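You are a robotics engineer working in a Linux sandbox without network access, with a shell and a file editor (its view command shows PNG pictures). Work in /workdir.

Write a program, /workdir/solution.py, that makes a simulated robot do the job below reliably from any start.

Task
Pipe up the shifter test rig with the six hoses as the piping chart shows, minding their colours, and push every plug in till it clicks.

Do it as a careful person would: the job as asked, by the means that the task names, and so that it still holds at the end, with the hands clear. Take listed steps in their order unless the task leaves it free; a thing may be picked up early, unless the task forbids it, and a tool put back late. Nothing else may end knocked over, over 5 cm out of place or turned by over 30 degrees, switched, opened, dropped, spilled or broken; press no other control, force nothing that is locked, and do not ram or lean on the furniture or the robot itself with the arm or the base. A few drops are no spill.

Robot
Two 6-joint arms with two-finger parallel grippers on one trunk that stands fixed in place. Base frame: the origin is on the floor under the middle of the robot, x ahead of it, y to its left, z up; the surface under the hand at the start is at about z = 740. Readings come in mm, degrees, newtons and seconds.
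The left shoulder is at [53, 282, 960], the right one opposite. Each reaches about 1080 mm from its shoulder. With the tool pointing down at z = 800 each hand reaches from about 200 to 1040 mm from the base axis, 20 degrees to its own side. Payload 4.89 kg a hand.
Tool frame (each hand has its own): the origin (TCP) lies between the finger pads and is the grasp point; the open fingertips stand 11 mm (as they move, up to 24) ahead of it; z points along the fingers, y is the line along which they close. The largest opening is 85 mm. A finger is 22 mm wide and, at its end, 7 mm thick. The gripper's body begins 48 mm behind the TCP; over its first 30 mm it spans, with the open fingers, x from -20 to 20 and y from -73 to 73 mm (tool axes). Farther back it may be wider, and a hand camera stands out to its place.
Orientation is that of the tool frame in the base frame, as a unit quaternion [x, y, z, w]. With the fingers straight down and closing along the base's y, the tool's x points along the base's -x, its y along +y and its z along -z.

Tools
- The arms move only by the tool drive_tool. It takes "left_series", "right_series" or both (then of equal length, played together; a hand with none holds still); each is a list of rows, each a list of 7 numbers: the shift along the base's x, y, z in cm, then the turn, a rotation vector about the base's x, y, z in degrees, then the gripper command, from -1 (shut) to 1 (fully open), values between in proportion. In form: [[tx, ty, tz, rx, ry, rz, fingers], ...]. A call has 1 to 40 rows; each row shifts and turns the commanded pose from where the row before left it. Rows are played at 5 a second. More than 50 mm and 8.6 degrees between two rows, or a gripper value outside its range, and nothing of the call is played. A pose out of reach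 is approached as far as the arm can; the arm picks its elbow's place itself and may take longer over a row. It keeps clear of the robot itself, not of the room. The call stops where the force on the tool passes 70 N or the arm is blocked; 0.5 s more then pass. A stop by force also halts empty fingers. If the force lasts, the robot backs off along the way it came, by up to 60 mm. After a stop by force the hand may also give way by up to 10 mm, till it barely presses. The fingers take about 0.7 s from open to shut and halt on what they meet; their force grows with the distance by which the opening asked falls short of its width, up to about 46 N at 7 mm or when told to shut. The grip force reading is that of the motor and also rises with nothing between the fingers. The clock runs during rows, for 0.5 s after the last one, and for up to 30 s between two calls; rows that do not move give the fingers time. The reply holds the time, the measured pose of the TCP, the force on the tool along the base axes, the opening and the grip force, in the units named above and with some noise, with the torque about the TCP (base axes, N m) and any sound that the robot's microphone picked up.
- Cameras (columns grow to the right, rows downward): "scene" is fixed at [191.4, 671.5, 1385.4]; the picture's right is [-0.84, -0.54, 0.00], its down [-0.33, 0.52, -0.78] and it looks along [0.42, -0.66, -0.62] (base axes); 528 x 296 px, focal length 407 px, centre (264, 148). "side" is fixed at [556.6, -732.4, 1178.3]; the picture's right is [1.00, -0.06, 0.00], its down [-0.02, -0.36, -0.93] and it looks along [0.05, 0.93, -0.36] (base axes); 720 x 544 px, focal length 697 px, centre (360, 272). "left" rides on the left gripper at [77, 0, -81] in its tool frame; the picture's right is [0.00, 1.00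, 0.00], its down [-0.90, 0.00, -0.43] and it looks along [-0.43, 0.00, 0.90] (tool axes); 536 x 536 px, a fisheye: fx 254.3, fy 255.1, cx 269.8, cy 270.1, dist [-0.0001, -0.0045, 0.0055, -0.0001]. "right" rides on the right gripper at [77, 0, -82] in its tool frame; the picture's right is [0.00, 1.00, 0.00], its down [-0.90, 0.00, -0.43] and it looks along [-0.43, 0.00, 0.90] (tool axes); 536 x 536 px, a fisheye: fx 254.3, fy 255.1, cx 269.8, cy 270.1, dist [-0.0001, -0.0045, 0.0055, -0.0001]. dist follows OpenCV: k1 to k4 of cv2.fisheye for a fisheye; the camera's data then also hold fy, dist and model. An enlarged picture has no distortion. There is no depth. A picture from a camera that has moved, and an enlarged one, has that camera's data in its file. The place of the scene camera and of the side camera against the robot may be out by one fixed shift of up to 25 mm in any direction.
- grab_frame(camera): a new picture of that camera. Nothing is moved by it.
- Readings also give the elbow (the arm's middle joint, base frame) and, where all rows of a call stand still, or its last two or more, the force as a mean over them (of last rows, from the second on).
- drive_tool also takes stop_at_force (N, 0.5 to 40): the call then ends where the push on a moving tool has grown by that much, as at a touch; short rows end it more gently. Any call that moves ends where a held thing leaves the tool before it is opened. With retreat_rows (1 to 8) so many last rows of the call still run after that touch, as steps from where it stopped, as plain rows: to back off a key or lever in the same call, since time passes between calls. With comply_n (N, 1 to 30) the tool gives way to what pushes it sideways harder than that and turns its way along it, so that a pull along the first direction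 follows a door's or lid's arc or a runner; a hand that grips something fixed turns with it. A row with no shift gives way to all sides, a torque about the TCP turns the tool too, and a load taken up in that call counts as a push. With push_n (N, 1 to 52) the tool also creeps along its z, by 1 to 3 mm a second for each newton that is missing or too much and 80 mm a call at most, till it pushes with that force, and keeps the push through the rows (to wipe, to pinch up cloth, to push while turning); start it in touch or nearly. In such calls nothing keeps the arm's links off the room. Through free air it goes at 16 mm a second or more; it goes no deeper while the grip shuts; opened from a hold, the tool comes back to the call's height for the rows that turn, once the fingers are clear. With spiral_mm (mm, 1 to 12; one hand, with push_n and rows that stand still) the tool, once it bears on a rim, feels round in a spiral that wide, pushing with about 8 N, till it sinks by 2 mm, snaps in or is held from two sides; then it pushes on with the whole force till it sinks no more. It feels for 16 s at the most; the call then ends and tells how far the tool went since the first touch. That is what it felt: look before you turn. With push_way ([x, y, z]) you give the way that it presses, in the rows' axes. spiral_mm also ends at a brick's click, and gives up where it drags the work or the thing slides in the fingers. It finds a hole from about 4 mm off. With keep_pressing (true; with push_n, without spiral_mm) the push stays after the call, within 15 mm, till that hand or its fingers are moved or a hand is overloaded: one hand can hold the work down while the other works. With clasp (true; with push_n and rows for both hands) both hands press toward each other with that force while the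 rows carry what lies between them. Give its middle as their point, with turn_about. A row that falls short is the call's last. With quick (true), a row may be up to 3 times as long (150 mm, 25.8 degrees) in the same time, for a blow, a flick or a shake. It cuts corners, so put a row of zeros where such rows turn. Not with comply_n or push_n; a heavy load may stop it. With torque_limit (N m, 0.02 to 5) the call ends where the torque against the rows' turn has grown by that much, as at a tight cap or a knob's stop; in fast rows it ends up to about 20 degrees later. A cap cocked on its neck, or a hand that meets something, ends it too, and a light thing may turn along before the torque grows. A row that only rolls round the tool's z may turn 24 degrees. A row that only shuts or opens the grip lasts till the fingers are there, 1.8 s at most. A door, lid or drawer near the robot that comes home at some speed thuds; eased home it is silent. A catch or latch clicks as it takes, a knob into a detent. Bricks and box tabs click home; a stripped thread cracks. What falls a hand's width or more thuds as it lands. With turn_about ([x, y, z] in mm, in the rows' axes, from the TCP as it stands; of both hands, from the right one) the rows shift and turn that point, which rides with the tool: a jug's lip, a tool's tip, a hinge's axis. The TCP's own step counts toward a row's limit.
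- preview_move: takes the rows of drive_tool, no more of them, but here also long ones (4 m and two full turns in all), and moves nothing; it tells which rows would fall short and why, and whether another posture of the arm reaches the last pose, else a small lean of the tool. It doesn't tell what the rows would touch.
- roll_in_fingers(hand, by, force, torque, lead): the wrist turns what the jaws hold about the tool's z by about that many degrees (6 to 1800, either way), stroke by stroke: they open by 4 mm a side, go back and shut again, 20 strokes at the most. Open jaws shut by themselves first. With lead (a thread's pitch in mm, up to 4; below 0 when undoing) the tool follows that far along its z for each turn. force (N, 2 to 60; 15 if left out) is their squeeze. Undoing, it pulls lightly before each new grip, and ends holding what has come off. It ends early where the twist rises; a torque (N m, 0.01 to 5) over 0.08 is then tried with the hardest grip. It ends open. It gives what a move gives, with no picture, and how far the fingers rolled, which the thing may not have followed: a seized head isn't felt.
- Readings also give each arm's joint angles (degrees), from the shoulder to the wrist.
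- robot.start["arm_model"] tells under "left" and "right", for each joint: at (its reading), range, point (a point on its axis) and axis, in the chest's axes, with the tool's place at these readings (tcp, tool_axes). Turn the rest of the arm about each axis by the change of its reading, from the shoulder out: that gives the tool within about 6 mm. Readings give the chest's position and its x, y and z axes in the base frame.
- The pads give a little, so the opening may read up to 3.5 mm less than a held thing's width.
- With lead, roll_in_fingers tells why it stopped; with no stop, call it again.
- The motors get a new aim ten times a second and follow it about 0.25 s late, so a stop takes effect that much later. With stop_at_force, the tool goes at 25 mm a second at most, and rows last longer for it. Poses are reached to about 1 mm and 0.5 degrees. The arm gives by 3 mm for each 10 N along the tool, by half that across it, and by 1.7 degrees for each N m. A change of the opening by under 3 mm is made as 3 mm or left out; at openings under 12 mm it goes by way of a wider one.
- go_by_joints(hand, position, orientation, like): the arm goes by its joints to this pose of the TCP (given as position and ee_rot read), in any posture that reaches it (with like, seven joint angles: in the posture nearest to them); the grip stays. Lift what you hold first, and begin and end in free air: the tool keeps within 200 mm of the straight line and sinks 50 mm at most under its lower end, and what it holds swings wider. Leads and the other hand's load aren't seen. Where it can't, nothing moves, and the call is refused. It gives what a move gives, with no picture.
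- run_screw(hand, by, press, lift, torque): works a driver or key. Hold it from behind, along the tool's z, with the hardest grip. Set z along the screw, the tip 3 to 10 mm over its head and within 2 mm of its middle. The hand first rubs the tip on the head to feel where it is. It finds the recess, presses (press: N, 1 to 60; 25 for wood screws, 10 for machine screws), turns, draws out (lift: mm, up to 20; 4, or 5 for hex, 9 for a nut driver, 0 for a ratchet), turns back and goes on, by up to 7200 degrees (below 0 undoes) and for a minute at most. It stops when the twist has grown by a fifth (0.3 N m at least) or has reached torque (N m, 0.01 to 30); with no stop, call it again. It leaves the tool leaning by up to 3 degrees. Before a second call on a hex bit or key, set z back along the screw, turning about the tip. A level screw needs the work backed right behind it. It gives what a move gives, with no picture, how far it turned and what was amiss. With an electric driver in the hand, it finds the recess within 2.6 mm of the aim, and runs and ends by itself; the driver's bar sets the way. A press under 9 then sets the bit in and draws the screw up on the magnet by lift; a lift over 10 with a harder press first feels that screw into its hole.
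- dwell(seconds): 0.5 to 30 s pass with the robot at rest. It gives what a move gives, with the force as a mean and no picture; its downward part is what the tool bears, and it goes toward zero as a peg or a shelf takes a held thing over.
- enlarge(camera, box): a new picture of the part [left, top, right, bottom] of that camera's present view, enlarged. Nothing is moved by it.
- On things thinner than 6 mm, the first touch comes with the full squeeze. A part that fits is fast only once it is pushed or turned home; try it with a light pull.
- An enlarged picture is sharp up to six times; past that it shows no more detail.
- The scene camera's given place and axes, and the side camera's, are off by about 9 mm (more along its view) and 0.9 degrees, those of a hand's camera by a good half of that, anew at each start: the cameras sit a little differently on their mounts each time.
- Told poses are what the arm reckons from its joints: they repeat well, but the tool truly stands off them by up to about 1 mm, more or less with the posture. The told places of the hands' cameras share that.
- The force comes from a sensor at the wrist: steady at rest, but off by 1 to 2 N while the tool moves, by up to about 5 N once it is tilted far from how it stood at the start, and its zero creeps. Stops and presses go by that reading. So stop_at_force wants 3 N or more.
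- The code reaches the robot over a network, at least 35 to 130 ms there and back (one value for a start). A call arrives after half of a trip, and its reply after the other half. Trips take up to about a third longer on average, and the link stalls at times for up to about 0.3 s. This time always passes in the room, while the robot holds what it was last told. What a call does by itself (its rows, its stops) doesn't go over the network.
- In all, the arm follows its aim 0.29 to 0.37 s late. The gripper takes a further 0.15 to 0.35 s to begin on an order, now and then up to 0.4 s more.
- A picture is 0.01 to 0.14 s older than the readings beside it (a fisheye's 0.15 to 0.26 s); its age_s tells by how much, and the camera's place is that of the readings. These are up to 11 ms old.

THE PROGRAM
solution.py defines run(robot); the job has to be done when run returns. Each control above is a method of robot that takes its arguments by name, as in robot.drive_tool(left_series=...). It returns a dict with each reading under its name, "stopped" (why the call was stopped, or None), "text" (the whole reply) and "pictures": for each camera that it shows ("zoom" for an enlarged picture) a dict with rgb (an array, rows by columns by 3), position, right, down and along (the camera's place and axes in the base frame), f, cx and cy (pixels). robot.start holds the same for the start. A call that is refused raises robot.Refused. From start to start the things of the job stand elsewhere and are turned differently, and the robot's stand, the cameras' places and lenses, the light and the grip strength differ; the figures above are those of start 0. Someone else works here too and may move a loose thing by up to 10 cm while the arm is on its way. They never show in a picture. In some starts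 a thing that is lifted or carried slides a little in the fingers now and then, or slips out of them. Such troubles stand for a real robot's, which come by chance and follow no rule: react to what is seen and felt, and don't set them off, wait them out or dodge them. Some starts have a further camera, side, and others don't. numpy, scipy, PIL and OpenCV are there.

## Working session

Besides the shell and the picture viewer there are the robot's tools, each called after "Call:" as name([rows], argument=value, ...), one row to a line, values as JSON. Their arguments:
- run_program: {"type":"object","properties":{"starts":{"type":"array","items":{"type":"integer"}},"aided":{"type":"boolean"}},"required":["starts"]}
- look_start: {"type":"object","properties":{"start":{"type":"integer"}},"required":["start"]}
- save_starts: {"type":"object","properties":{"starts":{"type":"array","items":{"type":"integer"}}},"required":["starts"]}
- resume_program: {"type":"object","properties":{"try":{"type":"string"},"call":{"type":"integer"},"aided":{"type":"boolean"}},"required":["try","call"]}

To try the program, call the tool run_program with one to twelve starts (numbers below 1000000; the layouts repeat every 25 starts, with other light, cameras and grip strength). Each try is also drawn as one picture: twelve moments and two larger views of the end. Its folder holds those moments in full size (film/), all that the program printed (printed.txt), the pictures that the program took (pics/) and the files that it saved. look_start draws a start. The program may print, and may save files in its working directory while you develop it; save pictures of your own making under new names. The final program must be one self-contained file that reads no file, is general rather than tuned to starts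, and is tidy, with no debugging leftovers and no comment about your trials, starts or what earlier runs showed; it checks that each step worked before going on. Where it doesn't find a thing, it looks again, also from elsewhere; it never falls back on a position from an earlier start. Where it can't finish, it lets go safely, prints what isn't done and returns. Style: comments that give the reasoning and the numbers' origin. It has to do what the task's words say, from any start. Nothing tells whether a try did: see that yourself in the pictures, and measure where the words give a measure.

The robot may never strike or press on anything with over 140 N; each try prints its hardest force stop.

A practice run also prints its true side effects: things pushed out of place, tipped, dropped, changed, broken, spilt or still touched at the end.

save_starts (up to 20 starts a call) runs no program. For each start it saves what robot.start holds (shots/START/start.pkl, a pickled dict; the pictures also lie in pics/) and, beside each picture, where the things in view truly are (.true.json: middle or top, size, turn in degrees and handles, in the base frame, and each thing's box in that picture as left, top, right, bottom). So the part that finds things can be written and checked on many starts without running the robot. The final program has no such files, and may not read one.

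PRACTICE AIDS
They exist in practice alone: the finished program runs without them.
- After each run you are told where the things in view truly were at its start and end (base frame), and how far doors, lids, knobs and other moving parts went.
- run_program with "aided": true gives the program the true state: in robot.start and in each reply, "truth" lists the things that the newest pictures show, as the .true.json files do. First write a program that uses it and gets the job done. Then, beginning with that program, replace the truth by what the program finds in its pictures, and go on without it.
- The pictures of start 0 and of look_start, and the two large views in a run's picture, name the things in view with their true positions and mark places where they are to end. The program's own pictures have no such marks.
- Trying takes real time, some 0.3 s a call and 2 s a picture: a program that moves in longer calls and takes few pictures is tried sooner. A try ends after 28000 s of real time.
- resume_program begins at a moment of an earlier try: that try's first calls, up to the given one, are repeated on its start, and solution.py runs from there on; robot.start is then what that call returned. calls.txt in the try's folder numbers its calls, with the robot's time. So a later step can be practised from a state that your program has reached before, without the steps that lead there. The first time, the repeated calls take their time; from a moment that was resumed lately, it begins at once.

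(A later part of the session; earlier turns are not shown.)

```bash
cd /workdir; cat src/b_rig.py
```

```text
class Rig:
    """The rig's place: the middle of the row of port faces, and the heading along which plugs go in."""

    def __init__(self, middle, yaw):
        self.middle, self.yaw = np.array(middle, float), yaw
        self.inward, self.left = heading(yaw), heading(yaw + 90)

    def port(self, offset):
        return self.middle + offset * self.left

    def spot(self, distance, offset, height=0.0):
        """The point that far in front of the ports' faces, to the left and over the table."""
        return self.port(offset) - distance * self.inward + (height - PORT_HEIGHT) * UP

    def local(self, points):
        """(distance in front of the ports' faces, offset to the left) of points in the room."""
        relative = np.asarray(points) - self.middle
        return -relative @ self.inward, relative @ self.left

    def seated_plug(self, offset, colour):
        return Plug(colour, self.port(offset) - NUT_END * self.inward, self.yaw)

    def clears(self, position, turn, opening, seated):
        """Whether the gripper in this pose keeps off the rig and the plugs that are in its ports."""
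        # (height over the fingertips, half width beyond the gap, half thickness), measured in side views
        outline = [(0, 7, 11), (20, 12, 11), (37, 16, 11), (45, 30, 20), (60, 40, 20), (88, 62, 20)]
        points = [(x * thickness, y * (opening / 2 + width), FINGER_REACH - height)
                  for height, width, thickness in outline for x in (-1, 0, 1) for y in np.linspace(-1, 1, 9)]
        points += [(x, y, FINGER_REACH - 82) for x in (55, 100) for y in (-28, 0, 28)]        # the camera's underside
        points = position + turn.apply(points)
        distance, offset = self.local(points)
        height = points[:, 2] - self.middle[2] + PORT_HEIGHT
        hit = (abs(offset) < 305) & (((distance < 3) & (height < 56)) | ((distance < -12) & (height < 95)))
        for port in seated:
            hit |= (abs(offset - port) < BARREL_RADIUS + 3) & (distance < NUT_END + 2) & (height < 54)
        return not hit.any()


def find_rig(views, table):
    """The rig's rough place and a score from 0 to 1, by how well a sparse colour model of it fits the views."""
    def patch(depths, offsets, heights):
        offsets = np.concatenate([offsets, np.negative(offsets)])
        return np.array([(d, o, h) for d in depths for o in offsets for h in heights], float)

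    # (kind of surface, points as depth, offset and height over the table)
    model = [(0, patch([-4], np.arange(20, 300, 40), [0])),                # wood in front of the plate
             (0, patch([20, 40], [314], [0])),                             # and beyond its ends
             (1, patch([15], np.arange(30, 300, 32), [6])),                # the dark blue plate
             (1, patch([17], [0, 30], [25, 35])),                          # the air block
             (2, patch([28, 55], [186, 226, 266], [68])),                  # the cylinders' white tops
             (3, patch([17], [56, 86, 126, 156], [36, 50]))]               # the valves' dark faces
    kinds = []
    for view in views:
        colours = log_colours(view.rgb)
        light, red, blue = np.moveaxis(colours - table_colour(colours), -1, 0)
        cool = blue - red
        surfaces = [ramp(abs(cool), 0.3, 0.15) * ramp(light, -0.9, -0.6), ramp(cool, 0.7, 1.1) * ramp(light, -0.3, -0.6),
                    ramp(cool, 0.2, 0.4) * ramp(light, -0.15, 0.05), ramp(light, -0.3, -0.55) * ramp(cool, 1.1, 0.8)]
        kinds.append([cv2.GaussianBlur(s.astype(np.float32), (0, 0), 1.0) for s in surfaces])

    def best_of(xs, ys, yaws):
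        places = grid(table * UP, heading(0), heading(90), xs, ys).reshape(-1, 1, 3)
        results = []
        for yaw in yaws:
            frame = np.array([heading(yaw), heading(yaw + 90), UP])
            score = sum(np.mean([view.sample(maps[kind], places + points @ frame) for view, maps in zip(views, kinds)],
                                axis=(0, 2)) for kind, points in model) / len(model)
            results.append((score.max(), *places[score.argmax(), 0, :2], yaw))
        return max(results)

    score, x, y, yaw = best_of(np.arange(600, 1000, 8.0), np.arange(-240, 280, 12.0), np.arange(-21, 22, 3.0))
    score, x, y, yaw = best_of(x + np.arange(-12, 13, 2.0), y + np.arange(-18, 19, 3.0), yaw + np.arange(-3, 3.1, 0.5))
    return Rig([x, y, table + PORT_HEIGHT], yaw), score


def bore_spots(view, rig, low, high, reach):
    """Rows of (offset, height over the row of ports, contrast) of what looks like a dark bore in a bright ring.

    The picture is rectified onto the plane of the ports' faces, from offset low to high and reach beyond. The
    ring has to be bright in every quarter, which the black sleeve under a port's rim is not.
    """
    step = 0.25
    across, upward = np.meshgrid(*[np.arange(-6.0, 6.01, step)] * 2)
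    radius, quarter = np.hypot(across, upward), np.floor(np.arctan2(upward, across) / (np.pi / 2) + 0.5) % 4
    offsets, heights = np.arange(low - reach - 7, high + reach + 7, step), np.arange(-reach - 7, reach + 7, step)
    face = view.sample(view.rgb, grid(rig.middle, rig.left, UP, offsets, heights)).max(axis=-1)
    face = np.log(face + 15.0)

    def mean_over(area):
        return cv2.filter2D(face, -1, (area / area.sum()).astype(np.float32))

    ring = (radius > BORE_RADIUS + 0.2) & (radius < 5.6)
    quarters = np.array([mean_over(ring & (quarter == k)) for k in range(4)])
    bore = mean_over(radius < BORE_RADIUS - 0.1)
    contrast, weakest = quarters.mean(axis=0) - bore, quarters.min(axis=0) - bore
    rows, columns = np.nonzero((contrast == ndimage.maximum_filter(contrast, 13)) & (weakest > 0.08) & (contrast > 0.25))
    return np.column_stack([offsets[columns], heights[rows], (contrast + weakest)[rows, columns] / 2])


def find_bores(view, rig, reach):
    """[(port's offset, pixel)] of the bores in a view, each within reach of its expected place.

    Two spots taken for two ports fix a shift, scale and slope; the pairing that puts most ports on spots wins.
    """
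    offsets = np.array([o for o in PORTS.values() if view.shows(rig.port(o), -20.0)
                        and unit(rig.port(o) - view.position) @ rig.inward > 0.35], float)
    if len(offsets) < 3:
        return []
    spots = bore_spots(view, rig, offsets.min(), offsets.max(), reach)
    spots = spots[np.argsort(-spots[:, 2])[:40]]
    places = spots[:, 0] + 1j * spots[:, 1]
    pairs = [(o, p) for o in offsets for p in places if abs(p - o) < reach]
    best, found = 0.0, []
    for first, first_place in pairs:
        for second, second_place in pairs:
            factor = (second_place - first_place) / (second - first) if second > first + 60 else 0.0
            if abs(factor - 1) > 0.12:
                continue
            miss = abs((first_place + (offsets - first) * factor)[:, None] - places)
            nearest, hit = miss.argmin(axis=1), miss.min(axis=1) < 2.0
            score = np.minimum(spots[nearest[hit], 2], 0.7).sum()
            if hit.sum() >= 3 and score > best:
                best, found = score, list(zip(offsets[hit], spots[nearest[hit]]))
    return [(offset, view.project(rig.port(spot[0]) + spot[1] * UP)) for offset, spot in found]


def fit_rig_and_mount(sightings, rig, mount):
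    """Adjust the rig's place and the camera's mount to [(picture, [(offset, pixel)])]; the ports' height is known.

    Returns both and the median miss in mm.
    """
    def unpack(values):
        return Rig([values[0], values[1], rig.middle[2]], values[2]), values[3:]

    def misses(values):
        new_rig, new_mount = unpack(values)
        parts = []
        for picture, bores in sightings:
            view = View(picture, new_mount)
            points = np.array([new_rig.port(offset) for offset, _ in bores])
            to_mm = np.linalg.norm(points - view.position, axis=1)[:, None] / view.focal
            parts.append(((view.project(points) - [pixel for _, pixel in bores]) * to_mm).ravel())
        return np.concatenate(parts)

    def cost(values):          # the mount is good to about 0.6 degrees and 7 mm, a sighting to about 0.3 mm
        return np.r_[misses(values) / 0.3, values[3:6] / np.radians(0.6), values[6:] / 7.0]

    start = np.r_[rig.middle[:2], rig.yaw, mount]
    values = least_squares(cost, start, loss="soft_l1", x_scale=[1, 1, 0.2, 0.003, 0.003, 0.003, 1, 1, 1]).x
    return *unpack(values), np.median(np.linalg.norm(misses(values).reshape(-1, 2), axis=1))
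```

```bash
cd /workdir; cat src/c_hose.py
```

```text
COLOURS = ("red", "yellow", "blue")
MATE = {PORTS[a]: PORTS[b] for _, inner, outer in CHART for a, b in ((inner, outer), (outer, inner))}
TRACE_STEP = 4.0


def hose_strengths(rgb, wood):
    """For each pixel, how much of red, yellow and blue hose it holds: 0 is bare wood and 1 the full colour.

    Against the wood, in log (red-green, blue-green), red measures (0.86, 0.28), yellow (0, -0.87), blue (-0.88, 0.82)
    and steel (-0.17, 0.33). Near-black pixels have no usable colour.
    """
    colours = log_colours(rgb)
    red, blue = colours[..., 1] - wood[1], colours[..., 2] - wood[2]
    lit = ramp(cv2.GaussianBlur(rgb, (0, 0), 1.0).max(axis=-1), 22.0, 40.0)
    maps = [red / 0.86, (-blue - 1.3 * np.maximum(red, -0.1)) / 0.87, np.minimum(-red / 0.88, (blue - red) / 1.7)]
    return (np.maximum(np.stack(maps, axis=-1), 0.0) * lit[..., None]).astype(np.float32)


def hose_colours(strengths, from_afar=False):
    """How surely (0 to 1) each pixel lies inside a plug's outline, which is where its colour is about half there.

    Blur and overexposure pale the colours, so the strongest patch of each in the picture is taken as its full value.
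    Values over 0.87 come from shade. They count only from afar, and only in part, lest a blurred hose pass for a plug.
    """
    full = np.maximum(cv2.blur(strengths, (7, 7)).max(axis=(0, 1)), 0.35)
    return ramp(strengths / np.minimum(full, np.sqrt(0.87 * full) if from_afar else 0.87), 0.36, 0.68)


class Plug:
    """A plug: its colour, the point where the hose enters it, and the heading of its nipple."""

    def __init__(self, colour, rear, yaw, rise=0.0):
        self.colour, self.rear, self.yaw, self.rise = colour, np.array(rear, float), wrap(yaw), rise
        self.axis, self.side = heading(yaw, rise), heading(yaw + 90)
        self.frame = np.array([self.axis, self.side, np.cross(self.axis, self.side)])
        self.middle = self.point(BARREL_END / 2)

    def point(self, along):
        return self.rear + np.multiply.outer(along, self.axis)

    def values(self):
        return np.r_[self.middle, self.yaw, self.rise]

    def with_values(self, values):
        return Plug(self.colour, values[:3] - BARREL_END / 2 * heading(*values[3:]), *values[3:])

    def moved(self, old_pose, new_pose):
        """Where it is after the hand that holds it went from one (position, turn) to another."""
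        swing = new_pose[1] * old_pose[1].inv()
        axis = swing.apply(self.axis)
        rear = new_pose[0] + swing.apply(self.rear - old_pose[0])
        return Plug(self.colour, rear, yaw_of(axis), np.degrees(np.arcsin(axis[2])))

    def outline(self, view):
        """Points along the coloured part's outline, in the plug's own frame, and the outward normals in the picture."""
        turns = np.linspace(0, 2 * np.pi, 36, endpoint=False)
        rings = np.concatenate([np.column_stack([np.full(36, along), radius * np.cos(turns), radius * np.sin(turns)])
                                for along, radius in ((0, REAR_RADIUS), (TAPER, BARREL_RADIUS), (BARREL_END, BARREL_RADIUS))])
        pixels = view.project(self.rear + rings @ self.frame)
        hull = cv2.convexHull(pixels.astype(np.float32), returnPoints=False).ravel()
        points, normals = [], []
        for a, b in zip(hull, np.roll(hull, -1)):
            count = max(1, int(np.linalg.norm(rings[b] - rings[a]) / 1.2))
            normal = unit((pixels[b] - pixels[a])[::-1] * [1, -1])
            normal = normal * np.sign(normal @ (pixels[a] - pixels.mean(axis=0)))
            points += [rings[a] + (rings[b] - rings[a]) * (k + 0.5) / count for k in range(count)]
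            normals += [normal] * count
        points, normals = np.array(points), np.array(normals)
        free = (points[:, 0] > 0.5) | (abs(points[:, 1]) > HOSE_RADIUS + 0.7)       # the hose hides the rest
        return points[free], normals[free]


def fit_plug(plug, sights, spread, first_reach=6.0, keep_range=False):
    """Fit a plug's coloured outline to the colour edges in [(view, hose colour maps)].

    spread is how far (x, y, z, yaw, rise) may be expected to differ from the plug given; keep_range holds its
    distance from the camera. Returns the fitted plug and the share of its outline that lies on an edge in the worst view.
    """
    ray = unit(plug.middle - sights[0][0].position) * (20.0 if keep_range else 0.0)
    own = COLOURS.index(plug.colour)
    prior = values = plug.values()
    for reach in (first_reach, first_reach, 3.0, 2.0, 1.2, 1.0):
        steps, width = np.arange(-reach - 1, reach + 1.01, 0.125), 8
        now, matches = plug.with_values(values), []
        for view, maps in sights:
            points, normals = now.outline(view)
            scale = np.linalg.norm(view.project(now.middle + view.axes[0]) - view.project(now.middle))
            pixels = view.project(now.rear + points @ now.frame)
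            profiles = sample(maps, pixels[:, None] + normals[:, None] * steps[:, None] * scale)
            mine, other = profiles[..., own], np.delete(profiles, own, axis=-1).max(axis=-1)
            sums = np.cumsum(mine, axis=1)
            drop = (2 * sums[:, width:-width] - sums[:, :-2 * width] - sums[:, 2 * width:]) / width
            where = steps[width:-width] + 0.0625
            best = (drop * (1 - 0.3 * (where / reach) ** 2)).argmax(axis=1)
            rows = np.arange(len(best))
            # An edge against another hose may be that hose's edge, so it is left out.
            hidden = other[rows, best + width + 5] > 0.5
            good = (drop[rows, best] > 0.4) & ~hidden
            edges = pixels + normals * where[best, None] * scale
            matches.append((view, points[good], normals[good] / scale, edges[good], max((~hidden).sum(), len(best) / 2)))

        def misses(trial):
            moved = plug.with_values(trial)
            return [((view.project(moved.rear + points @ moved.frame) - edges) * normals).sum(axis=1)
                    for view, points, normals, edges, _ in matches]

        def cost(trial):       # neighbouring edge points err together, so each counts for little
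            edge = np.concatenate(misses(trial)) / (0.15 * reach + 0.1)
            return np.r_[edge / np.sqrt(1 + abs(edge)), (trial - prior) / spread, (trial - prior)[:3] @ ray]

        values = least_squares(cost, values, max_nfev=8).x
    share = min((abs(miss) < 0.6).sum() / match[4] for miss, match in zip(misses(values), matches))
    return plug.with_values(values), share


def pitch_by_glint(plug, view):
    """By how much a plug's nose is higher than given, which its coloured outline hardly shows from behind.

    The ball that ends the nipple always has a glint. A raised nipple shows more of them; the ball's is the last.
    """
    pitches = np.arange(-15.0, 35.0, 0.5)
    balls = plug.middle + (NIPPLE_BALL - BARREL_END / 2) * np.array([heading(plug.yaw, plug.rise + p) for p in pitches])
    strip = view.sample(view.rgb, balls[:, None] + np.arange(-4.0, 4.1, 0.25)[:, None] * plug.side).min(axis=-1)
    spots = (cv2.GaussianBlur(strip, (0, 0), 2.0) - cv2.GaussianBlur(strip, (0, 0), 8.0))[:, 8:-8].max(axis=1)
    glints = (spots == ndimage.maximum_filter1d(spots, 9)) & (spots > max(0.7 * spots.max(), 60.0))       # brass stays under 60
    return pitches[glints].max() if glints.any() else 0.0


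def plug_templates():
    """For headings 10 degrees apart, at 1 mm a pixel: the areas inside a plug, on its hose, on its nut and beside it."""
    x, y = np.meshgrid(np.arange(-26.0, 27), np.arange(-26.0, 27))
    for yaw in range(-180, 180, 10):
        c, s = heading(yaw)[:2]
        along, across = x * c + y * s + BARREL_END / 2, abs(y * c - x * s)
        radius = np.interp(along, [0, TAPER], [REAR_RADIUS, BARREL_RADIUS])
        areas = [(along > 1) & (along < BARREL_END - 1.5) & (across < radius - 1.2),
                 (along > -11) & (along < -2) & (across < 1.6),
                 (along > BARREL_END + 2) & (along < NUT_END + 2) & (across < 5),
                 (along > -7) & (along < BARREL_END) & (abs(across - np.where(along < -1, 3.5, radius) - 3) < 1.3)]
        yield yaw, [(area / area.sum()).astype(np.float32) for area in areas]


PLUG_TEMPLATES = list(plug_templates())


class Hose:
    """A hose as a map shows it: the plug it was followed from, the plug at its other end (or None) and its course.

    seat is the offset of the port that holds the first plug, or None for a loose hose.
    """

    def __init__(self, table_map, first, second, path, seat=None):
        self.map, self.first, self.second, self.path, self.seat = table_map, first, second, path, seat
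        self.colour = first.colour
        self.plugs = [plug for plug in (first, second) if plug]
        self.bend = path[min(len(path) - 1, int(HOSE_LENGTH / 2 / TRACE_STEP))] if second is None else path[len(path) // 2]
        self.yaw = yaw_of(np.mean([plug.middle for plug in self.plugs], axis=0) - self.bend)
        self.points = np.concatenate([path] + [plug.point(np.arange(0.0, PLUG_LENGTH + 1, 5.0)) for plug in self.plugs])
        distances, offsets = table_map.hand.rig.local(self.points)
        self.nearest, self.farthest, self.offset = distances.min(), distances.max(), offsets.mean()

    def shares_plug(self, other, tolerance):
        """Whether other, from this map or another one, is the same hose."""
        return other.colour == self.colour and any(np.linalg.norm(a.middle - b.middle) < tolerance
                                                   for a in self.plugs for b in other.plugs)

    def passes(self, point):
        return np.linalg.norm(self.path - point, axis=1).min() < BARREL_RADIUS

    def overlaps(self):
        """Whether a hose of another colour crosses or touches it. Hoses of one colour never lie side by side."""
        return any(np.linalg.norm(self.points[:, None] - other.points, axis=-1).min() < 7.0
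                   for other in self.map.hoses if other.colour != self.colour)

    def is_neat(self):
        """Whether it lies as an open U with both plugs toward the rig. Any other shape may get a twist when carried."""
        rig = self.map.hand.rig
        if self.second is None or self.overlaps() or any(abs(wrap(plug.yaw - rig.yaw)) > 48 for plug in self.plugs):
            return False
        return 0 < (self.end_on(1).middle - self.end_on(-1).middle) @ rig.left < 150

    def end_on(self, sign):
        """The plug on the left (+1) or right (-1) leg of the U, told by the way it bends, so also where its legs cross."""
        steps = np.diff(self.path, axis=0)
        bends_left = np.cross(steps[:-1], steps[1:])[:, 2].sum() > 0
        return self.first if bends_left == (sign > 0) else self.second


class TableMap:
    """One picture laid onto the level at which plugs lie, at 1 mm a pixel, with x along the columns."""

    def __init__(self, view, hand, low, high):
        self.view, self.hand, self.level = view, hand, hand.table + PLUG_REST
        self.origin = np.array([low[0], low[1], self.level])
        self.points = grid(self.origin, heading(0), heading(90), np.arange(high[0] - low[0]), np.arange(high[1] - low[1]))
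        strengths = view.sample(hose_strengths(view.rgb, hand.wood), self.points)
        distance, offset = hand.rig.local(self.points)
        strengths[distance < -PLATE_FRONT - 20] = 0                                  # the chart has all three colours,
        strengths[(distance < 3 - PLATE_FRONT) & (abs(offset) < 310), 2] = 0         # the plate is blue,
        strengths[offset > 480] = 0                                                  # and the tray holds red and brass parts
        strengths = cv2.morphologyEx(strengths, cv2.MORPH_TOPHAT, np.ones((41, 41), np.uint8))     # nothing that wide is hose
        self.colours = hose_colours(strengths, from_afar=True)
        # Blur leaves a thin hose as little as a quarter of its colour; against its own crest it still stands out.
        soft = cv2.GaussianBlur(strengths, (0, 0), 1.2)
        self.crests = ramp(soft, 0.08, 0.2) * soft / np.maximum(cv2.dilate(soft, np.ones((7, 7), np.uint8)), 0.01)
        peak = view.sample(view.rgb, self.points).max(axis=-1)
        self.glints = ramp(peak / (cv2.blur(peak, (41, 41)) + 1), 1.05, 1.1)         # brighter than the wood around
        self.hoses = []

    def read_hoses(self, seated):
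        """Find the hoses that are loose or in one port only; seated gives the colour in each port that is done."""
        rig, found = self.hand.rig, []
        for colour in COLOURS:
            fixed = {offset: rig.seated_plug(offset, colour) for offset in seated if seated[offset] == colour}
            loose = [plug for plug in self.find_plugs(colour)
                     if all(np.linalg.norm(self.pixel(plug.middle) - self.pixel(f.middle)) > 22 for f in fixed.values())]
            starts = [(plug, offset) for offset, plug in fixed.items() if MATE[offset] not in seated and self.holds(plug.rear)]
            paired, single = [], []
            for plug, seat in starts + [(plug, None) for plug in loose]:
                if plug not in paired:
                    other, path = self.trace(plug, [p for p in loose if p is not plug and p not in paired])
                    (found if other else single).append(Hose(self, plug, other, path, seat))
                    paired += [plug, other] if other else []
            # Where the legs of a hose cross, they may look like one more plug.
            found += [hose for hose in single if hose.first not in paired and (hose.seat is not None or not any(
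                whole.colour == colour and whole.passes(hose.first.middle) for whole in found))]
        self.hoses = found
        return found

    def holds(self, point):
        return bool(np.all((self.pixel(point) > 0) & (self.pixel(point) < self.colours.shape[1::-1])))

    def crowding(self, centre, yaw, opening, colour, radius, plug=None):
        """How much (0 to 1) of the ground under the fingers is covered by other things than what they are to take.

        That is a piece of hose or a plug, of this colour and radius, at centre.
        """
        across = np.arange(-opening / 2 - FINGER_THICKNESS - 1, opening / 2 + FINGER_THICKNESS + 1.1)
        ground = grid(centre, heading(yaw), heading(yaw + 90), np.arange(-PAD_WIDTH / 2 - 1, PAD_WIDTH / 2 + 1.1), across)
        colours = ramp(sample(self.crests, self.pixel(ground)), 0.6, 0.9)
        colours[abs(across) < radius + 3, :, COLOURS.index(colour)] = 0
        covered = colours.max(axis=-1)
        # A plug stops a finger that only grazes it, and at its height the finger is 3 mm thicker than at the tip.
        for other in (p for hose in self.hoses for p in hose.plugs if p is not plug):
            for along, size in ((7, 7.5), (13, 7.5), (19, 7.5), (25, 8.5), (30, 8.5), (37, 3.5), (42, 3.5)):
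                covered[np.linalg.norm(ground - other.point(along), axis=-1) < size + 3] = 5.0
        return float(covered.mean())

    def pixel(self, points):
        """Where points of any height appear in the map."""
        rays = np.asarray(points, float) - self.view.position
        level = self.view.position + rays * ((self.level - self.view.position[2]) / rays[..., 2:])
        return (level - self.origin)[..., :2]

    def find_plugs(self, colour):
        """Thick patches of a colour with a hose at one end and none at the other, the clearest first."""
        own, crest = (np.ascontiguousarray(m[..., COLOURS.index(colour)]) for m in (self.colours, self.crests))
        bridged = cv2.morphologyEx(own, cv2.MORPH_CLOSE, cv2.getStructuringElement(cv2.MORPH_ELLIPSE, (9, 9)))
        own = np.maximum(own, bridged * self.glints)                                 # a glint may split a barrel lengthwise
        covered = np.maximum(own, 0.75 * self.colours.max(axis=-1))                  # another hose may lie across it
        thick = cv2.blur(covered, (9, 9)) * (cv2.blur(own, (11, 11)) > 0.4)
        labels, _ = ndimage.label(ndimage.binary_dilation(thick > 0.78, iterations=4))
        found = []
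        for box in ndimage.find_objects(labels):
            box = tuple(slice(max(s.start - 26, 0), s.stop + 26) for s in box)
            scores = []
            for _, (inside, hose, nut, beside) in PLUG_TEMPLATES:
                fill = cv2.filter2D(covered[box], -1, inside, borderType=cv2.BORDER_CONSTANT)
                rest = cv2.filter2D(own[box], -1, 0.3 * inside - 0.5 * nut - 0.4 * beside, borderType=cv2.BORDER_CONSTANT)
                tail = cv2.filter2D(crest[box], -1, hose, borderType=cv2.BORDER_CONSTANT)
                scores.append(np.where(fill > 0.8, 0.4 * fill + rest + 0.3 * tail, 0.0))
            best, which = np.max(scores, axis=0), np.argmax(scores, axis=0)
            for row, column in zip(*np.nonzero((best == ndimage.maximum_filter(best, 13)) & (best > 0.55))):
                found.append((best[row, column], self.points[box][row, column], PLUG_TEMPLATES[which[row, column]][0]))
        plugs = []
        for _, middle, yaw in sorted(found, key=lambda f: -f[0]):
            if all(np.linalg.norm(middle - p.middle) > 12 for p in plugs):
                plugs.append(Plug(colour, middle - BARREL_END / 2 * heading(yaw), yaw))
        return plugs

    def trace(self, plug, others):
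        """Follow a plug's hose to one of the other plugs: (that plug, the hose's points), or (None, what was followed).

        A beam of paths advances step by step. Bends cost, so a path keeps straight on where hoses cross.
        """
        ridge = np.maximum(self.crests[..., COLOURS.index(plug.colour)], 0.6 * self.crests.max(axis=-1))
        start, behind = self.pixel(plug.point(np.array([0.0, -5.0])))
        ends = [self.pixel(p.point(np.array([0.0, 5.0]))) for p in others]
        paths = start + np.linspace(-3, 3, 7)[:, None, None] * plug.side[:2]
        angles, costs = np.full(7, np.arctan2(*(behind - start)[::-1])), np.zeros(7)
        bends, best, sure = np.radians([-24, -15, -8, -3, 0, 3, 8, 15, 24]), (20.0, None, None), paths[3]
        for count in range(1, 100):
            new_angles = (angles[:, None] + bends).ravel()
            parent = np.repeat(np.arange(len(angles)), len(bends))
            tips = paths[parent, -1] + TRACE_STEP * np.column_stack([np.cos(new_angles), np.sin(new_angles)])
            new_costs = costs[parent] + 0.9 - np.minimum(sample(ridge, tips), 0.9) + np.tile(2.0 * bends ** 2, len(angles))
            order = np.argsort(new_costs)
            cells = np.column_stack([tips / 2.0, new_angles / 0.15]).round() @ [1e6, 1e3, 1.0]
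            keep = order[np.sort(np.unique(cells[order], return_index=True)[1])[:250]]
            paths = np.concatenate([paths[parent[keep]], tips[keep, None]], axis=1)
            angles, costs = new_angles[keep], new_costs[keep]
            if costs[0] > best[0]:
                break
            on_hose = sample(ridge, paths[0]) > 0.45
            if on_hose[-1] and np.convolve(~on_hose, np.ones(4)).max() < 4 and count * TRACE_STEP < HOSE_LENGTH:
                sure = paths[0]
            for other, (rear, ahead) in zip(others, ends):
                there = (np.linalg.norm(paths[:, -1] - rear, axis=1) < 5) & (np.cos(angles - np.arctan2(*(ahead - rear)[::-1])) > 0.7)
                if there.any() and count * TRACE_STEP > 0.7 * HOSE_LENGTH:
                    cost = costs[there].min() + (abs(count * TRACE_STEP - HOSE_LENGTH) / 25) ** 2
                    if cost < best[0]:
                        best = (cost, other, paths[there][0])
        path = sure if best[1] is None else best[2]
        return best[1], self.origin + np.column_stack([path, np.zeros(len(path))])
```

```bash
cd /workdir; cat src/d_work.py
```

```text
GRASP_POINT = 13.0             # from a plug's rear: the pads then hold the barrel and leave the nut free
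PLUG_OPENING, HOSE_OPENING = 22.0, 16.0        # a few mm of play a side, and little room taken
CLEAR = 0.035                  # share of the ground under the fingers that blur alone may colour
TRAVEL_HEIGHT = 130.0          # of the TCP: the fingertips then pass over the rig, which is 90 mm high
CARRY_HEIGHT = 68.0            # of a carried plug: the fingertips then pass over the plugs in the ports
GIVE = 0.31                    # mm that the arm gives for each N
SAG = 1.0                      # the hand sinks that much under a push, so it aims that much high
# The bore takes a nipple from about 2 mm off. Its height is what the camera above it sees worst.
PROBES = [(0, 0), (0, -3), (0, 3), (2.5, 0), (-2.5, 0), (0, -6), (0, 6)]
MOST_YAW, MOST_SWING = 140.0, 100.0            # the wrist turns by 175 degrees either way, and the shoulder takes up to 35
GENTLE = 7.0                   # a hose weighs next to nothing, so this much force means that something is caught


def feel_table(hand, spots):
    """Touch down with the shut fingers at one spot after another until two agree on the table's height.

    A single touch might have landed on a hose. The hand leans, since fingertips that land flat on the table jar.
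    """
    hand.opening, heights, turn = 0.0, [], tool_turn(0.0, -8.0)
    reach = -turn.apply([-PAD_WIDTH / 2, 0, FINGER_REACH])[2]          # of the edge that touches
    hand.go(spots[0] + 175 * UP, turn, rest=0)
    for spot in spots:
        hand.go(spot + (reach + 20) * UP)
        hand.shift(-50 * UP, step=2, rest=0, stop_at_force=4)
        if hand.stopped:
            heights = sorted(heights + [hand.position[2] - reach])
        hand.shift(25 * UP, rest=0)
        if len(heights) > 1 and heights[1] - heights[0] < 1.0:
            hand.table = heights[0]
            note('table', heights)  #DEV
            return True
    return False


def calibrate(hand, rough):
    """Find the ports, and with them how the hand's camera sits, from five sides. True if the views agree."""
    hand.rig = Rig([*rough.middle[:2], hand.table + PORT_HEIGHT], rough.yaw)
    hand.opening, hand.mount, pictures = FULL_GAP, np.zeros(6), []
    rise(hand)
    for offset, yaw, lean, back, up, width in [(110, 0, 25, 110, 140, 130), (110, 35, 22, 70, 100, 130),
                                               (110, -35, 22, 70, 100, 130), (190, 0, 15, 50, 75, 95), (60, 0, 15, 50, 75, 95)]:
        rig, offset = hand.rig, offset * hand.sign
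        hand.go(rig.port(offset) - back * heading(rig.yaw + yaw) + up * UP, tool_turn(rig.yaw + yaw, lean), rest=3)
        view = hand.look_at([rig.port(offset - width), rig.port(offset + width)])
        bores = find_bores(view, rig, 35 if len(pictures) < 3 else 10)
        pictures.append((view.picture, bores))
        if bores:
            hand.rig, hand.mount, _ = fit_rig_and_mount([p for p in pictures if p[1]], rig, hand.mount)
    sightings = [(p, find_bores(View(p, hand.mount), hand.rig, 4)) for p, _ in pictures]
    sightings = [s for s in sightings if s[1]]
    if len(sightings) < 4:
        return False
    hand.rig, hand.mount, miss = fit_rig_and_mount(sightings, hand.rig, hand.mount)
    note('calibrated', hand.side, hand.table, hand.rig.middle, hand.rig.yaw, hand.mount[3:], round(miss, 2), [len(s[1]) for s in sightings])  #DEV
    return miss < 0.6


def rise(hand):
    """Straight up to where the hand may move freely."""
    if hand.aim[2] < hand.table + TRAVEL_HEIGHT - 1:
        hand.go(np.array([*hand.aim[:2], hand.table + TRAVEL_HEIGHT]), rest=0)


def survey(hand, distance, offset, height, seated):
    """Map the table with the camera that high over a place. A slight lean puts the fingers out of the picture."""
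    rise(hand)
    rig, turn = hand.rig, tool_turn(hand.rig.yaw, -8.0)
    hand.opening = FULL_GAP
    hand.go(rig.spot(distance, offset, height) - turn.apply(hand.camera_offset), turn, rest=4)
    corners = [rig.spot(max(distance + a * height, -25), offset + b * height) for a in (-0.66, 0.8) for b in (-0.85, 0.85)]
    table_map = TableMap(hand.look(), hand, np.min(corners, axis=0).round(), np.max(corners, axis=0).round())
    table_map.read_hoses(seated)
    keep_map(table_map)  #DEV
    return table_map


def sight_of(hand, plug):
    view = hand.look_at(grid(plug.middle, plug.axis, plug.side, [-35, 40], [-35, 35]))
    return view, hose_colours(hose_strengths(view.rgb, hand.wood))


def close_on(hand, position, turn, width, retreat=None):
    """Lower the open fingers from just above to this pose and shut them. True if they hold something that wide.

    Fingers that stop too wide try once more, shifted by retreat.
    """
    hand.go(position + 14 * UP, turn, step=8, rest=0, stop_at_force=GENTLE)
    if not hand.stopped:
        hand.go(position, turn, step=3, rest=2, stop_at_force=5)
    state(hand, '  lowered')  #DEV
    if hand.position[2] < position[2] + 1.5:
        opening = hand.opening
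        hand.set_opening(0.0)
        state(hand, '  shut')  #DEV
        if retreat is not None and hand.gap > width and not hand.holds(width):
            hand.set_opening(opening)
            hand.shift(retreat, stop_at_force=5)
            hand.set_opening(0.0)
            state(hand, '  shut')  #DEV
        if hand.holds(width):
            hand.misses.clear()
            return True
        hand.set_opening(opening)
    hand.misses.append(position)
    rise(hand)
    return False


def misses_near(hand, position, radius):
    return sum(np.linalg.norm((miss - position)[:2]) < radius for miss in hand.misses)


def let_go(hand, opening):
    hand.set_opening(opening)
    rise(hand)


def within_reach(hand, point, margin=0.0):
    """The point itself, or the nearest one to which the arm can fold: 290 mm from its shoulder's second joint."""
    joint = np.array([55.0, 420.0 * hand.sign, point[2]])
    return joint + unit(point - joint) * max(np.linalg.norm(point - joint), 290.0 + margin)


def hose_pose(hand, point, yaw):
    """The pose for pinching a hose: the fingertips reach below its middle, and lean a little in case they graze the table."""
    return np.r_[within_reach(hand, point)[:2], hand.table + FINGER_REACH + 0.9], tool_turn(yaw, -2.0)


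def plug_pose(plug):
    """The pose for taking a plug: the fingertips reach 5 mm below its axis, which is 2 mm over the table."""
    return plug.point(GRASP_POINT) + (FINGER_REACH - 5.0) * UP, tool_turn(plug.yaw)


def grasp(hand, plug):
    """Close on a plug's barrel from just above; pads that catch the nut's edge go back a little. Returns a Grip or None."""
    return Grip(hand, plug) if close_on(hand, *plug_pose(plug), 2 * BARREL_RADIUS, -2.5 * plug.axis) else None


def can_take(table_map, plug, seated):
    hand = table_map.hand
    crowding = table_map.crowding(plug.point(GRASP_POINT), plug.yaw, PLUG_OPENING, plug.colour, BARREL_RADIUS, plug)
    note('  can take', plug.colour, np.array(hand.rig.local(plug.point(45.))), plug.yaw, '%.3f' % crowding, hand.rig.clears(*plug_pose(plug), PLUG_OPENING, seated))  #DEV
    position, turn = plug_pose(plug)
    return (crowding < CLEAR and abs(plug.yaw) < MOST_YAW and misses_near(hand, position, 8.0) < 2
            and hand.rig.clears(position, turn, PLUG_OPENING, seated))


def hose_below(hand, colour, centre, yaw):
    """The point beside centre where a hose with that heading runs, or None if it is no longer there.

    The camera of a hand that hovers over a hose is in line with it, so one that rides on others shows no parallax.
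    """
    view, side, across = hand.look(), heading(yaw + 90), np.arange(-14.0, 14.1, 0.5)
    strip = view.sample(hose_strengths(view.rgb, hand.wood), grid(centre, heading(yaw), side, np.arange(-5.0, 6), across))
    profile = ndimage.gaussian_filter1d(strip[..., COLOURS.index(colour)].mean(axis=1), 2.5)
    profile = (profile - np.percentile(profile, 25)) * (1 - (across / 25) ** 2)        # of two, the nearer one
    note('  below', across[profile.argmax()], '%.2f' % profile.max())  #DEV
    return centre + across[profile.argmax()] * side if profile.max() > 0.1 else None


def pinch(hose, wanted, swing, seated, leeway=60.0):
    """Pinch a hose at the clear place nearest to one of the wanted steps of its path.

    A place leeway mm off counts as badly as one that is barely clear. Of the two yaws that fit a place, the one
    that leaves the wrist room to turn by swing is taken. Returns the place and that yaw, or None.
    """
    hand, options = hose.map.hand, []
    for index in range(4, len(hose.path) - 4):
        piece = hose.path[index - 3:index + 4]
        centre = hose.map.view.on_plane(hose.map.view.project(piece.mean(axis=0)), (hand.table + HOSE_RADIUS) * UP)
        yaw = (wrap(2 * yaw_of(piece[-1] - piece[0]) + swing) - swing) / 2
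        reached = np.linalg.norm(within_reach(hand, centre) - centre) < 2.0
        if reached and hand.rig.clears(*hose_pose(hand, centre, yaw), HOSE_OPENING, seated):
            cost = abs(index - np.array(wanted)).min() * TRACE_STEP / leeway + misses_near(hand, centre, 18.0)
            for aside in (0.0, -3.5, 3.5):     # the fingers' play may be spent on keeping off a neighbour
                shift = aside * heading(yaw + 90)
                crowding = hose.map.crowding(piece.mean(axis=0) + shift, yaw, HOSE_OPENING, hose.colour, HOSE_RADIUS + 1 + abs(aside))
                options.append((cost + crowding / CLEAR + abs(aside) / 10, index, centre, yaw, shift))
    if not options:
        return None
    _, index, centre, yaw, shift = min(options, key=lambda option: option[0])
    note('  pinch', hose.colour, 'at', index, 'wanted', [int(w) for w in wanted], 'of', len(hose.path), 'cost', round(_, 2), 'yaw', yaw, shift)  #DEV
    position, turn = hose_pose(hand, centre, yaw)
    hand.opening = HOSE_OPENING
    hand.place(position + 60 * UP, turn, via=[(position + 110 * UP, turn)])
    centre = hose_below(hand, hose.colour, centre, yaw)
    if centre is None:
        hand.misses.append(position)
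        return None
    position, turn = hose_pose(hand, centre + shift, yaw)
    hand.go(position + 45 * UP, rest=0)
    return (centre, yaw) if close_on(hand, position, turn, 2 * HOSE_RADIUS) else None


def drag(hand, way, yaw):
    """Lift a pinched hose, take it along [(point on the table, mm above it)] with the hand turned to yaw, and lay it down."""
    poses = [(hand.aim + way[0][1] * UP, None)]
    for point, lift in way + [(way[-1][0], 2.0)]:
        position, turn = hose_pose(hand, point, yaw)
        poses.append((position + lift * UP, turn))
    hand.follow(poses, step=20, stop_at_force=GENTLE)
    state(hand, '  dragged')  #DEV
    let_go(hand, HOSE_OPENING)


class Grip:
    """A plug in a hand, kept as it was seen at one pose of that hand."""

    def __init__(self, hand, plug):
        # The flat pads centre the barrel between them and turn it parallel to themselves.
        across = hand.turn.apply([0, 1, 0])
        middle = plug.middle - across * ((plug.middle - hand.position) @ across)
        self.hand, self.pose = hand, (hand.position, hand.turn)
        self.plug = plug.with_values(np.r_[middle, yaw_of(across) - 90, plug.rise])

    def now(self):
        return self.plug.moved(self.pose, (self.hand.position, self.hand.turn))

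    def holds(self):
        return self.hand.holds(2 * BARREL_RADIUS)

    def depth(self):
        """How far the nipple's tip is past the ports' faces."""
        return -self.hand.rig.local(self.now().point(PLUG_LENGTH))[0]

    def look_again(self):
        """See whether the plug has slid in the fingers, and allow for it. False if it no longer sits fit to be pushed.

        The pads shade the barrel's sides, so its width says nothing about its distance.
        """
        expected = self.now()
        sight = sight_of(self.hand, expected)
        seen, share = fit_plug(expected, [sight], np.array([4, 1, 4, 1.0, 1.0]), keep_range=True)
        seen = seen.with_values(seen.values() + [0, 0, 0, 0, pitch_by_glint(seen, sight[0])])
        note('  in hand', seen.values() - expected.values(), 'tip', seen.point(45.) - expected.point(45.), round(share, 2))  #DEV
        keep('hand', sight[0].rgb)  #DEV
        self.plug, self.pose = seen, (self.hand.position, self.hand.turn)
        return share > 0.3 and np.linalg.norm(seen.middle - expected.middle) < 6 and abs(seen.rise - expected.rise) < 12

    def pose_for(self, tip):
        """The hand's pose that puts the nipple's tip there, pointing the way that plugs go in."""
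        rig = self.hand.rig
        swing = Rotation.from_matrix(np.array([rig.inward, rig.left, UP]).T @ self.plug.frame)
        return tip + swing.apply(self.pose[0] - self.plug.point(PLUG_LENGTH)), swing * self.pose[1]


def take_plug(hand, plug):
    """Measure a plug from two sides, the second time from right above the grasp, and take it. Returns a Grip or None."""
    hand.opening = PLUG_OPENING
    hand.go(plug.middle + 20 * plug.axis + 50 * hand.sign * plug.side + 125 * UP, tool_turn(plug.yaw), rest=3)
    sights = [sight_of(hand, plug)]
    plug, share = fit_plug(plug, sights, np.array([8, 8, 1, 15, 2.0]))
    if share < 0.3:
        keep('unseen', sights[0][0].rgb)  #DEV
        return None
    position, turn = plug_pose(plug)
    hand.place(position + 60 * UP, turn, via=[(position + 85 * UP, turn)])
    sights.append(sight_of(hand, plug))
    plug, share = fit_plug(plug, sights, np.array([8, 8, 3, 15, 3.0]), first_reach=4.0)
    note('  plug', plug.middle - hand.table * UP, plug.yaw, 'rise', plug.rise, 'share', round(share, 2))  #DEV
    if plug.middle[2] < hand.table + PLUG_REST + 2.5 and abs(plug.rise - PLUG_TILT) < 12:
        # It lies on the table, which tells its height and tilt better than an outline with glints in it does.
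        lying = plug.with_values(np.r_[plug.middle[:2], hand.table + PLUG_REST, plug.yaw, PLUG_TILT])
        plug, _ = fit_plug(lying, sights, np.array([8, 8, 0.05, 15, 0.2]), first_reach=2.0)
    if share < 0.45:
        keep('unseen', sights[1][0].rgb)  #DEV
        return None
    return grasp(hand, plug)


def carry(grip, offset, swing):
    """Bring a plug over a port's front. It comes in from swing mm to the side, where friction keeps the other plug."""
    hand, rig = grip.hand, grip.hand.rig
    plug = grip.now()
    distance, _ = rig.local(plug.point(PLUG_LENGTH))
    poses = [(hand.aim + (hand.table + CARRY_HEIGHT - plug.middle[2]) * UP, None)]
    if distance > 160:
        poses.append(grip.pose_for(rig.spot(135, offset + swing, CARRY_HEIGHT)))
    poses += [grip.pose_for(rig.spot(14, offset + side, CARRY_HEIGHT)) for side in (swing, 0)]
    hand.follow(poses, step=20, rest=0, stop_at_force=GENTLE)
    state(hand, '  carried')  #DEV
    return not hand.stopped and grip.holds()


def enter(grip, offset):
    """Line the held plug up with a port and feel its nipple into the bore. True once it is in."""
    hand, rig = grip.hand, grip.hand.rig
    hand.place(*grip.pose_for(rig.spot(11, offset, PORT_HEIGHT + SAG)))
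    if not (grip.holds() and grip.look_again()):
        return False
    for side, up in PROBES:
        position, turn = grip.pose_for(rig.spot(3, offset + side, PORT_HEIGHT + SAG + up))
        hand.place(position, turn)
        if not grip.holds():
            break
        hand.shift(12 * rig.inward, step=2, rest=2, stop_at_force=20)
        state(hand, '  probe %s %s depth %.1f' % (side, up, grip.depth()))  #DEV
        if grip.depth() > 2.5 or "snap" in hand.heard:         # the rim would have stopped it at 0
            return True
        hand.go(position, turn, step=4, rest=0)
    return False


def push_home(grip):
    """Push a plug that is in its bore harder and harder until it clicks, then take the load off. True if it clicked."""
    hand, inward = grip.hand, grip.hand.rig.inward
    for force in (30.0, 42.0, 54.0):                           # push fits go home at 45 N at most
        if "snap" in hand.heard or not grip.holds():
            break
        hand.shift((max(SEAT_DEPTH - grip.depth(), 0.0) + (force + hand.force @ inward) * GIVE) * inward, step=1.5)
        state(hand, '  push depth %.1f' % grip.depth())  #DEV
    clicked = "snap" in hand.heard
    hand.shift((hand.force + 2.0 * inward) * GIVE, step=3)
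    state(hand, '  eased')  #DEV
    return clicked


def lay_down(grip):
    """Put a plug that didn't go in onto the table, far enough from the rig to be taken again. One that sticks stays."""
    hand = grip.hand
    if grip.holds():
        hand.shift(-max(grip.depth() + 70, 0.0) * hand.rig.inward, step=5, stop_at_force=15)
    if grip.holds() and grip.depth() < 0:
        hand.shift((hand.table + PLUG_REST + 1 - grip.now().middle[2]) * UP, step=4, stop_at_force=5)
    state(hand, '  laid down')  #DEV


def see_in_port(hand, colour, offset):
    """The plug of this colour that is in a port, or None if none is seen there from any of three places."""
    rig = hand.rig
    seated = rig.seated_plug(offset, colour)
    rise(hand)
    for back, side in ((20, 0), (-20, 25), (45, -25)):
        hand.opening = PLUG_OPENING + 3
        hand.go(rig.spot(back, offset + side, TRAVEL_HEIGHT), tool_turn(rig.yaw), rest=3)
        sight = sight_of(hand, seated)
        plug, share = fit_plug(seated, [sight], np.array([6, 0.7, 0.1, 1.0, 0.2]), first_reach=8.0)
        note('  seat', colour, offset, plug.values() - seated.values(), round(share, 2))  #DEV
        if share < 0.7 or abs(plug.values() - seated.values())[0] > 1.8: keep('seat', sight[0].rgb)  #DEV
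        if share > 0.5:
            return plug
    return None


def push_again(hand, plug):
    """Take hold of a plug that stands out of its port and push it home."""
    position, turn = plug_pose(plug)
    hand.place(position + 45 * UP, turn)
    grip = grasp(hand, plug)
    if grip is not None:
        push_home(grip)
        let_go(hand, PLUG_OPENING + 3)
```

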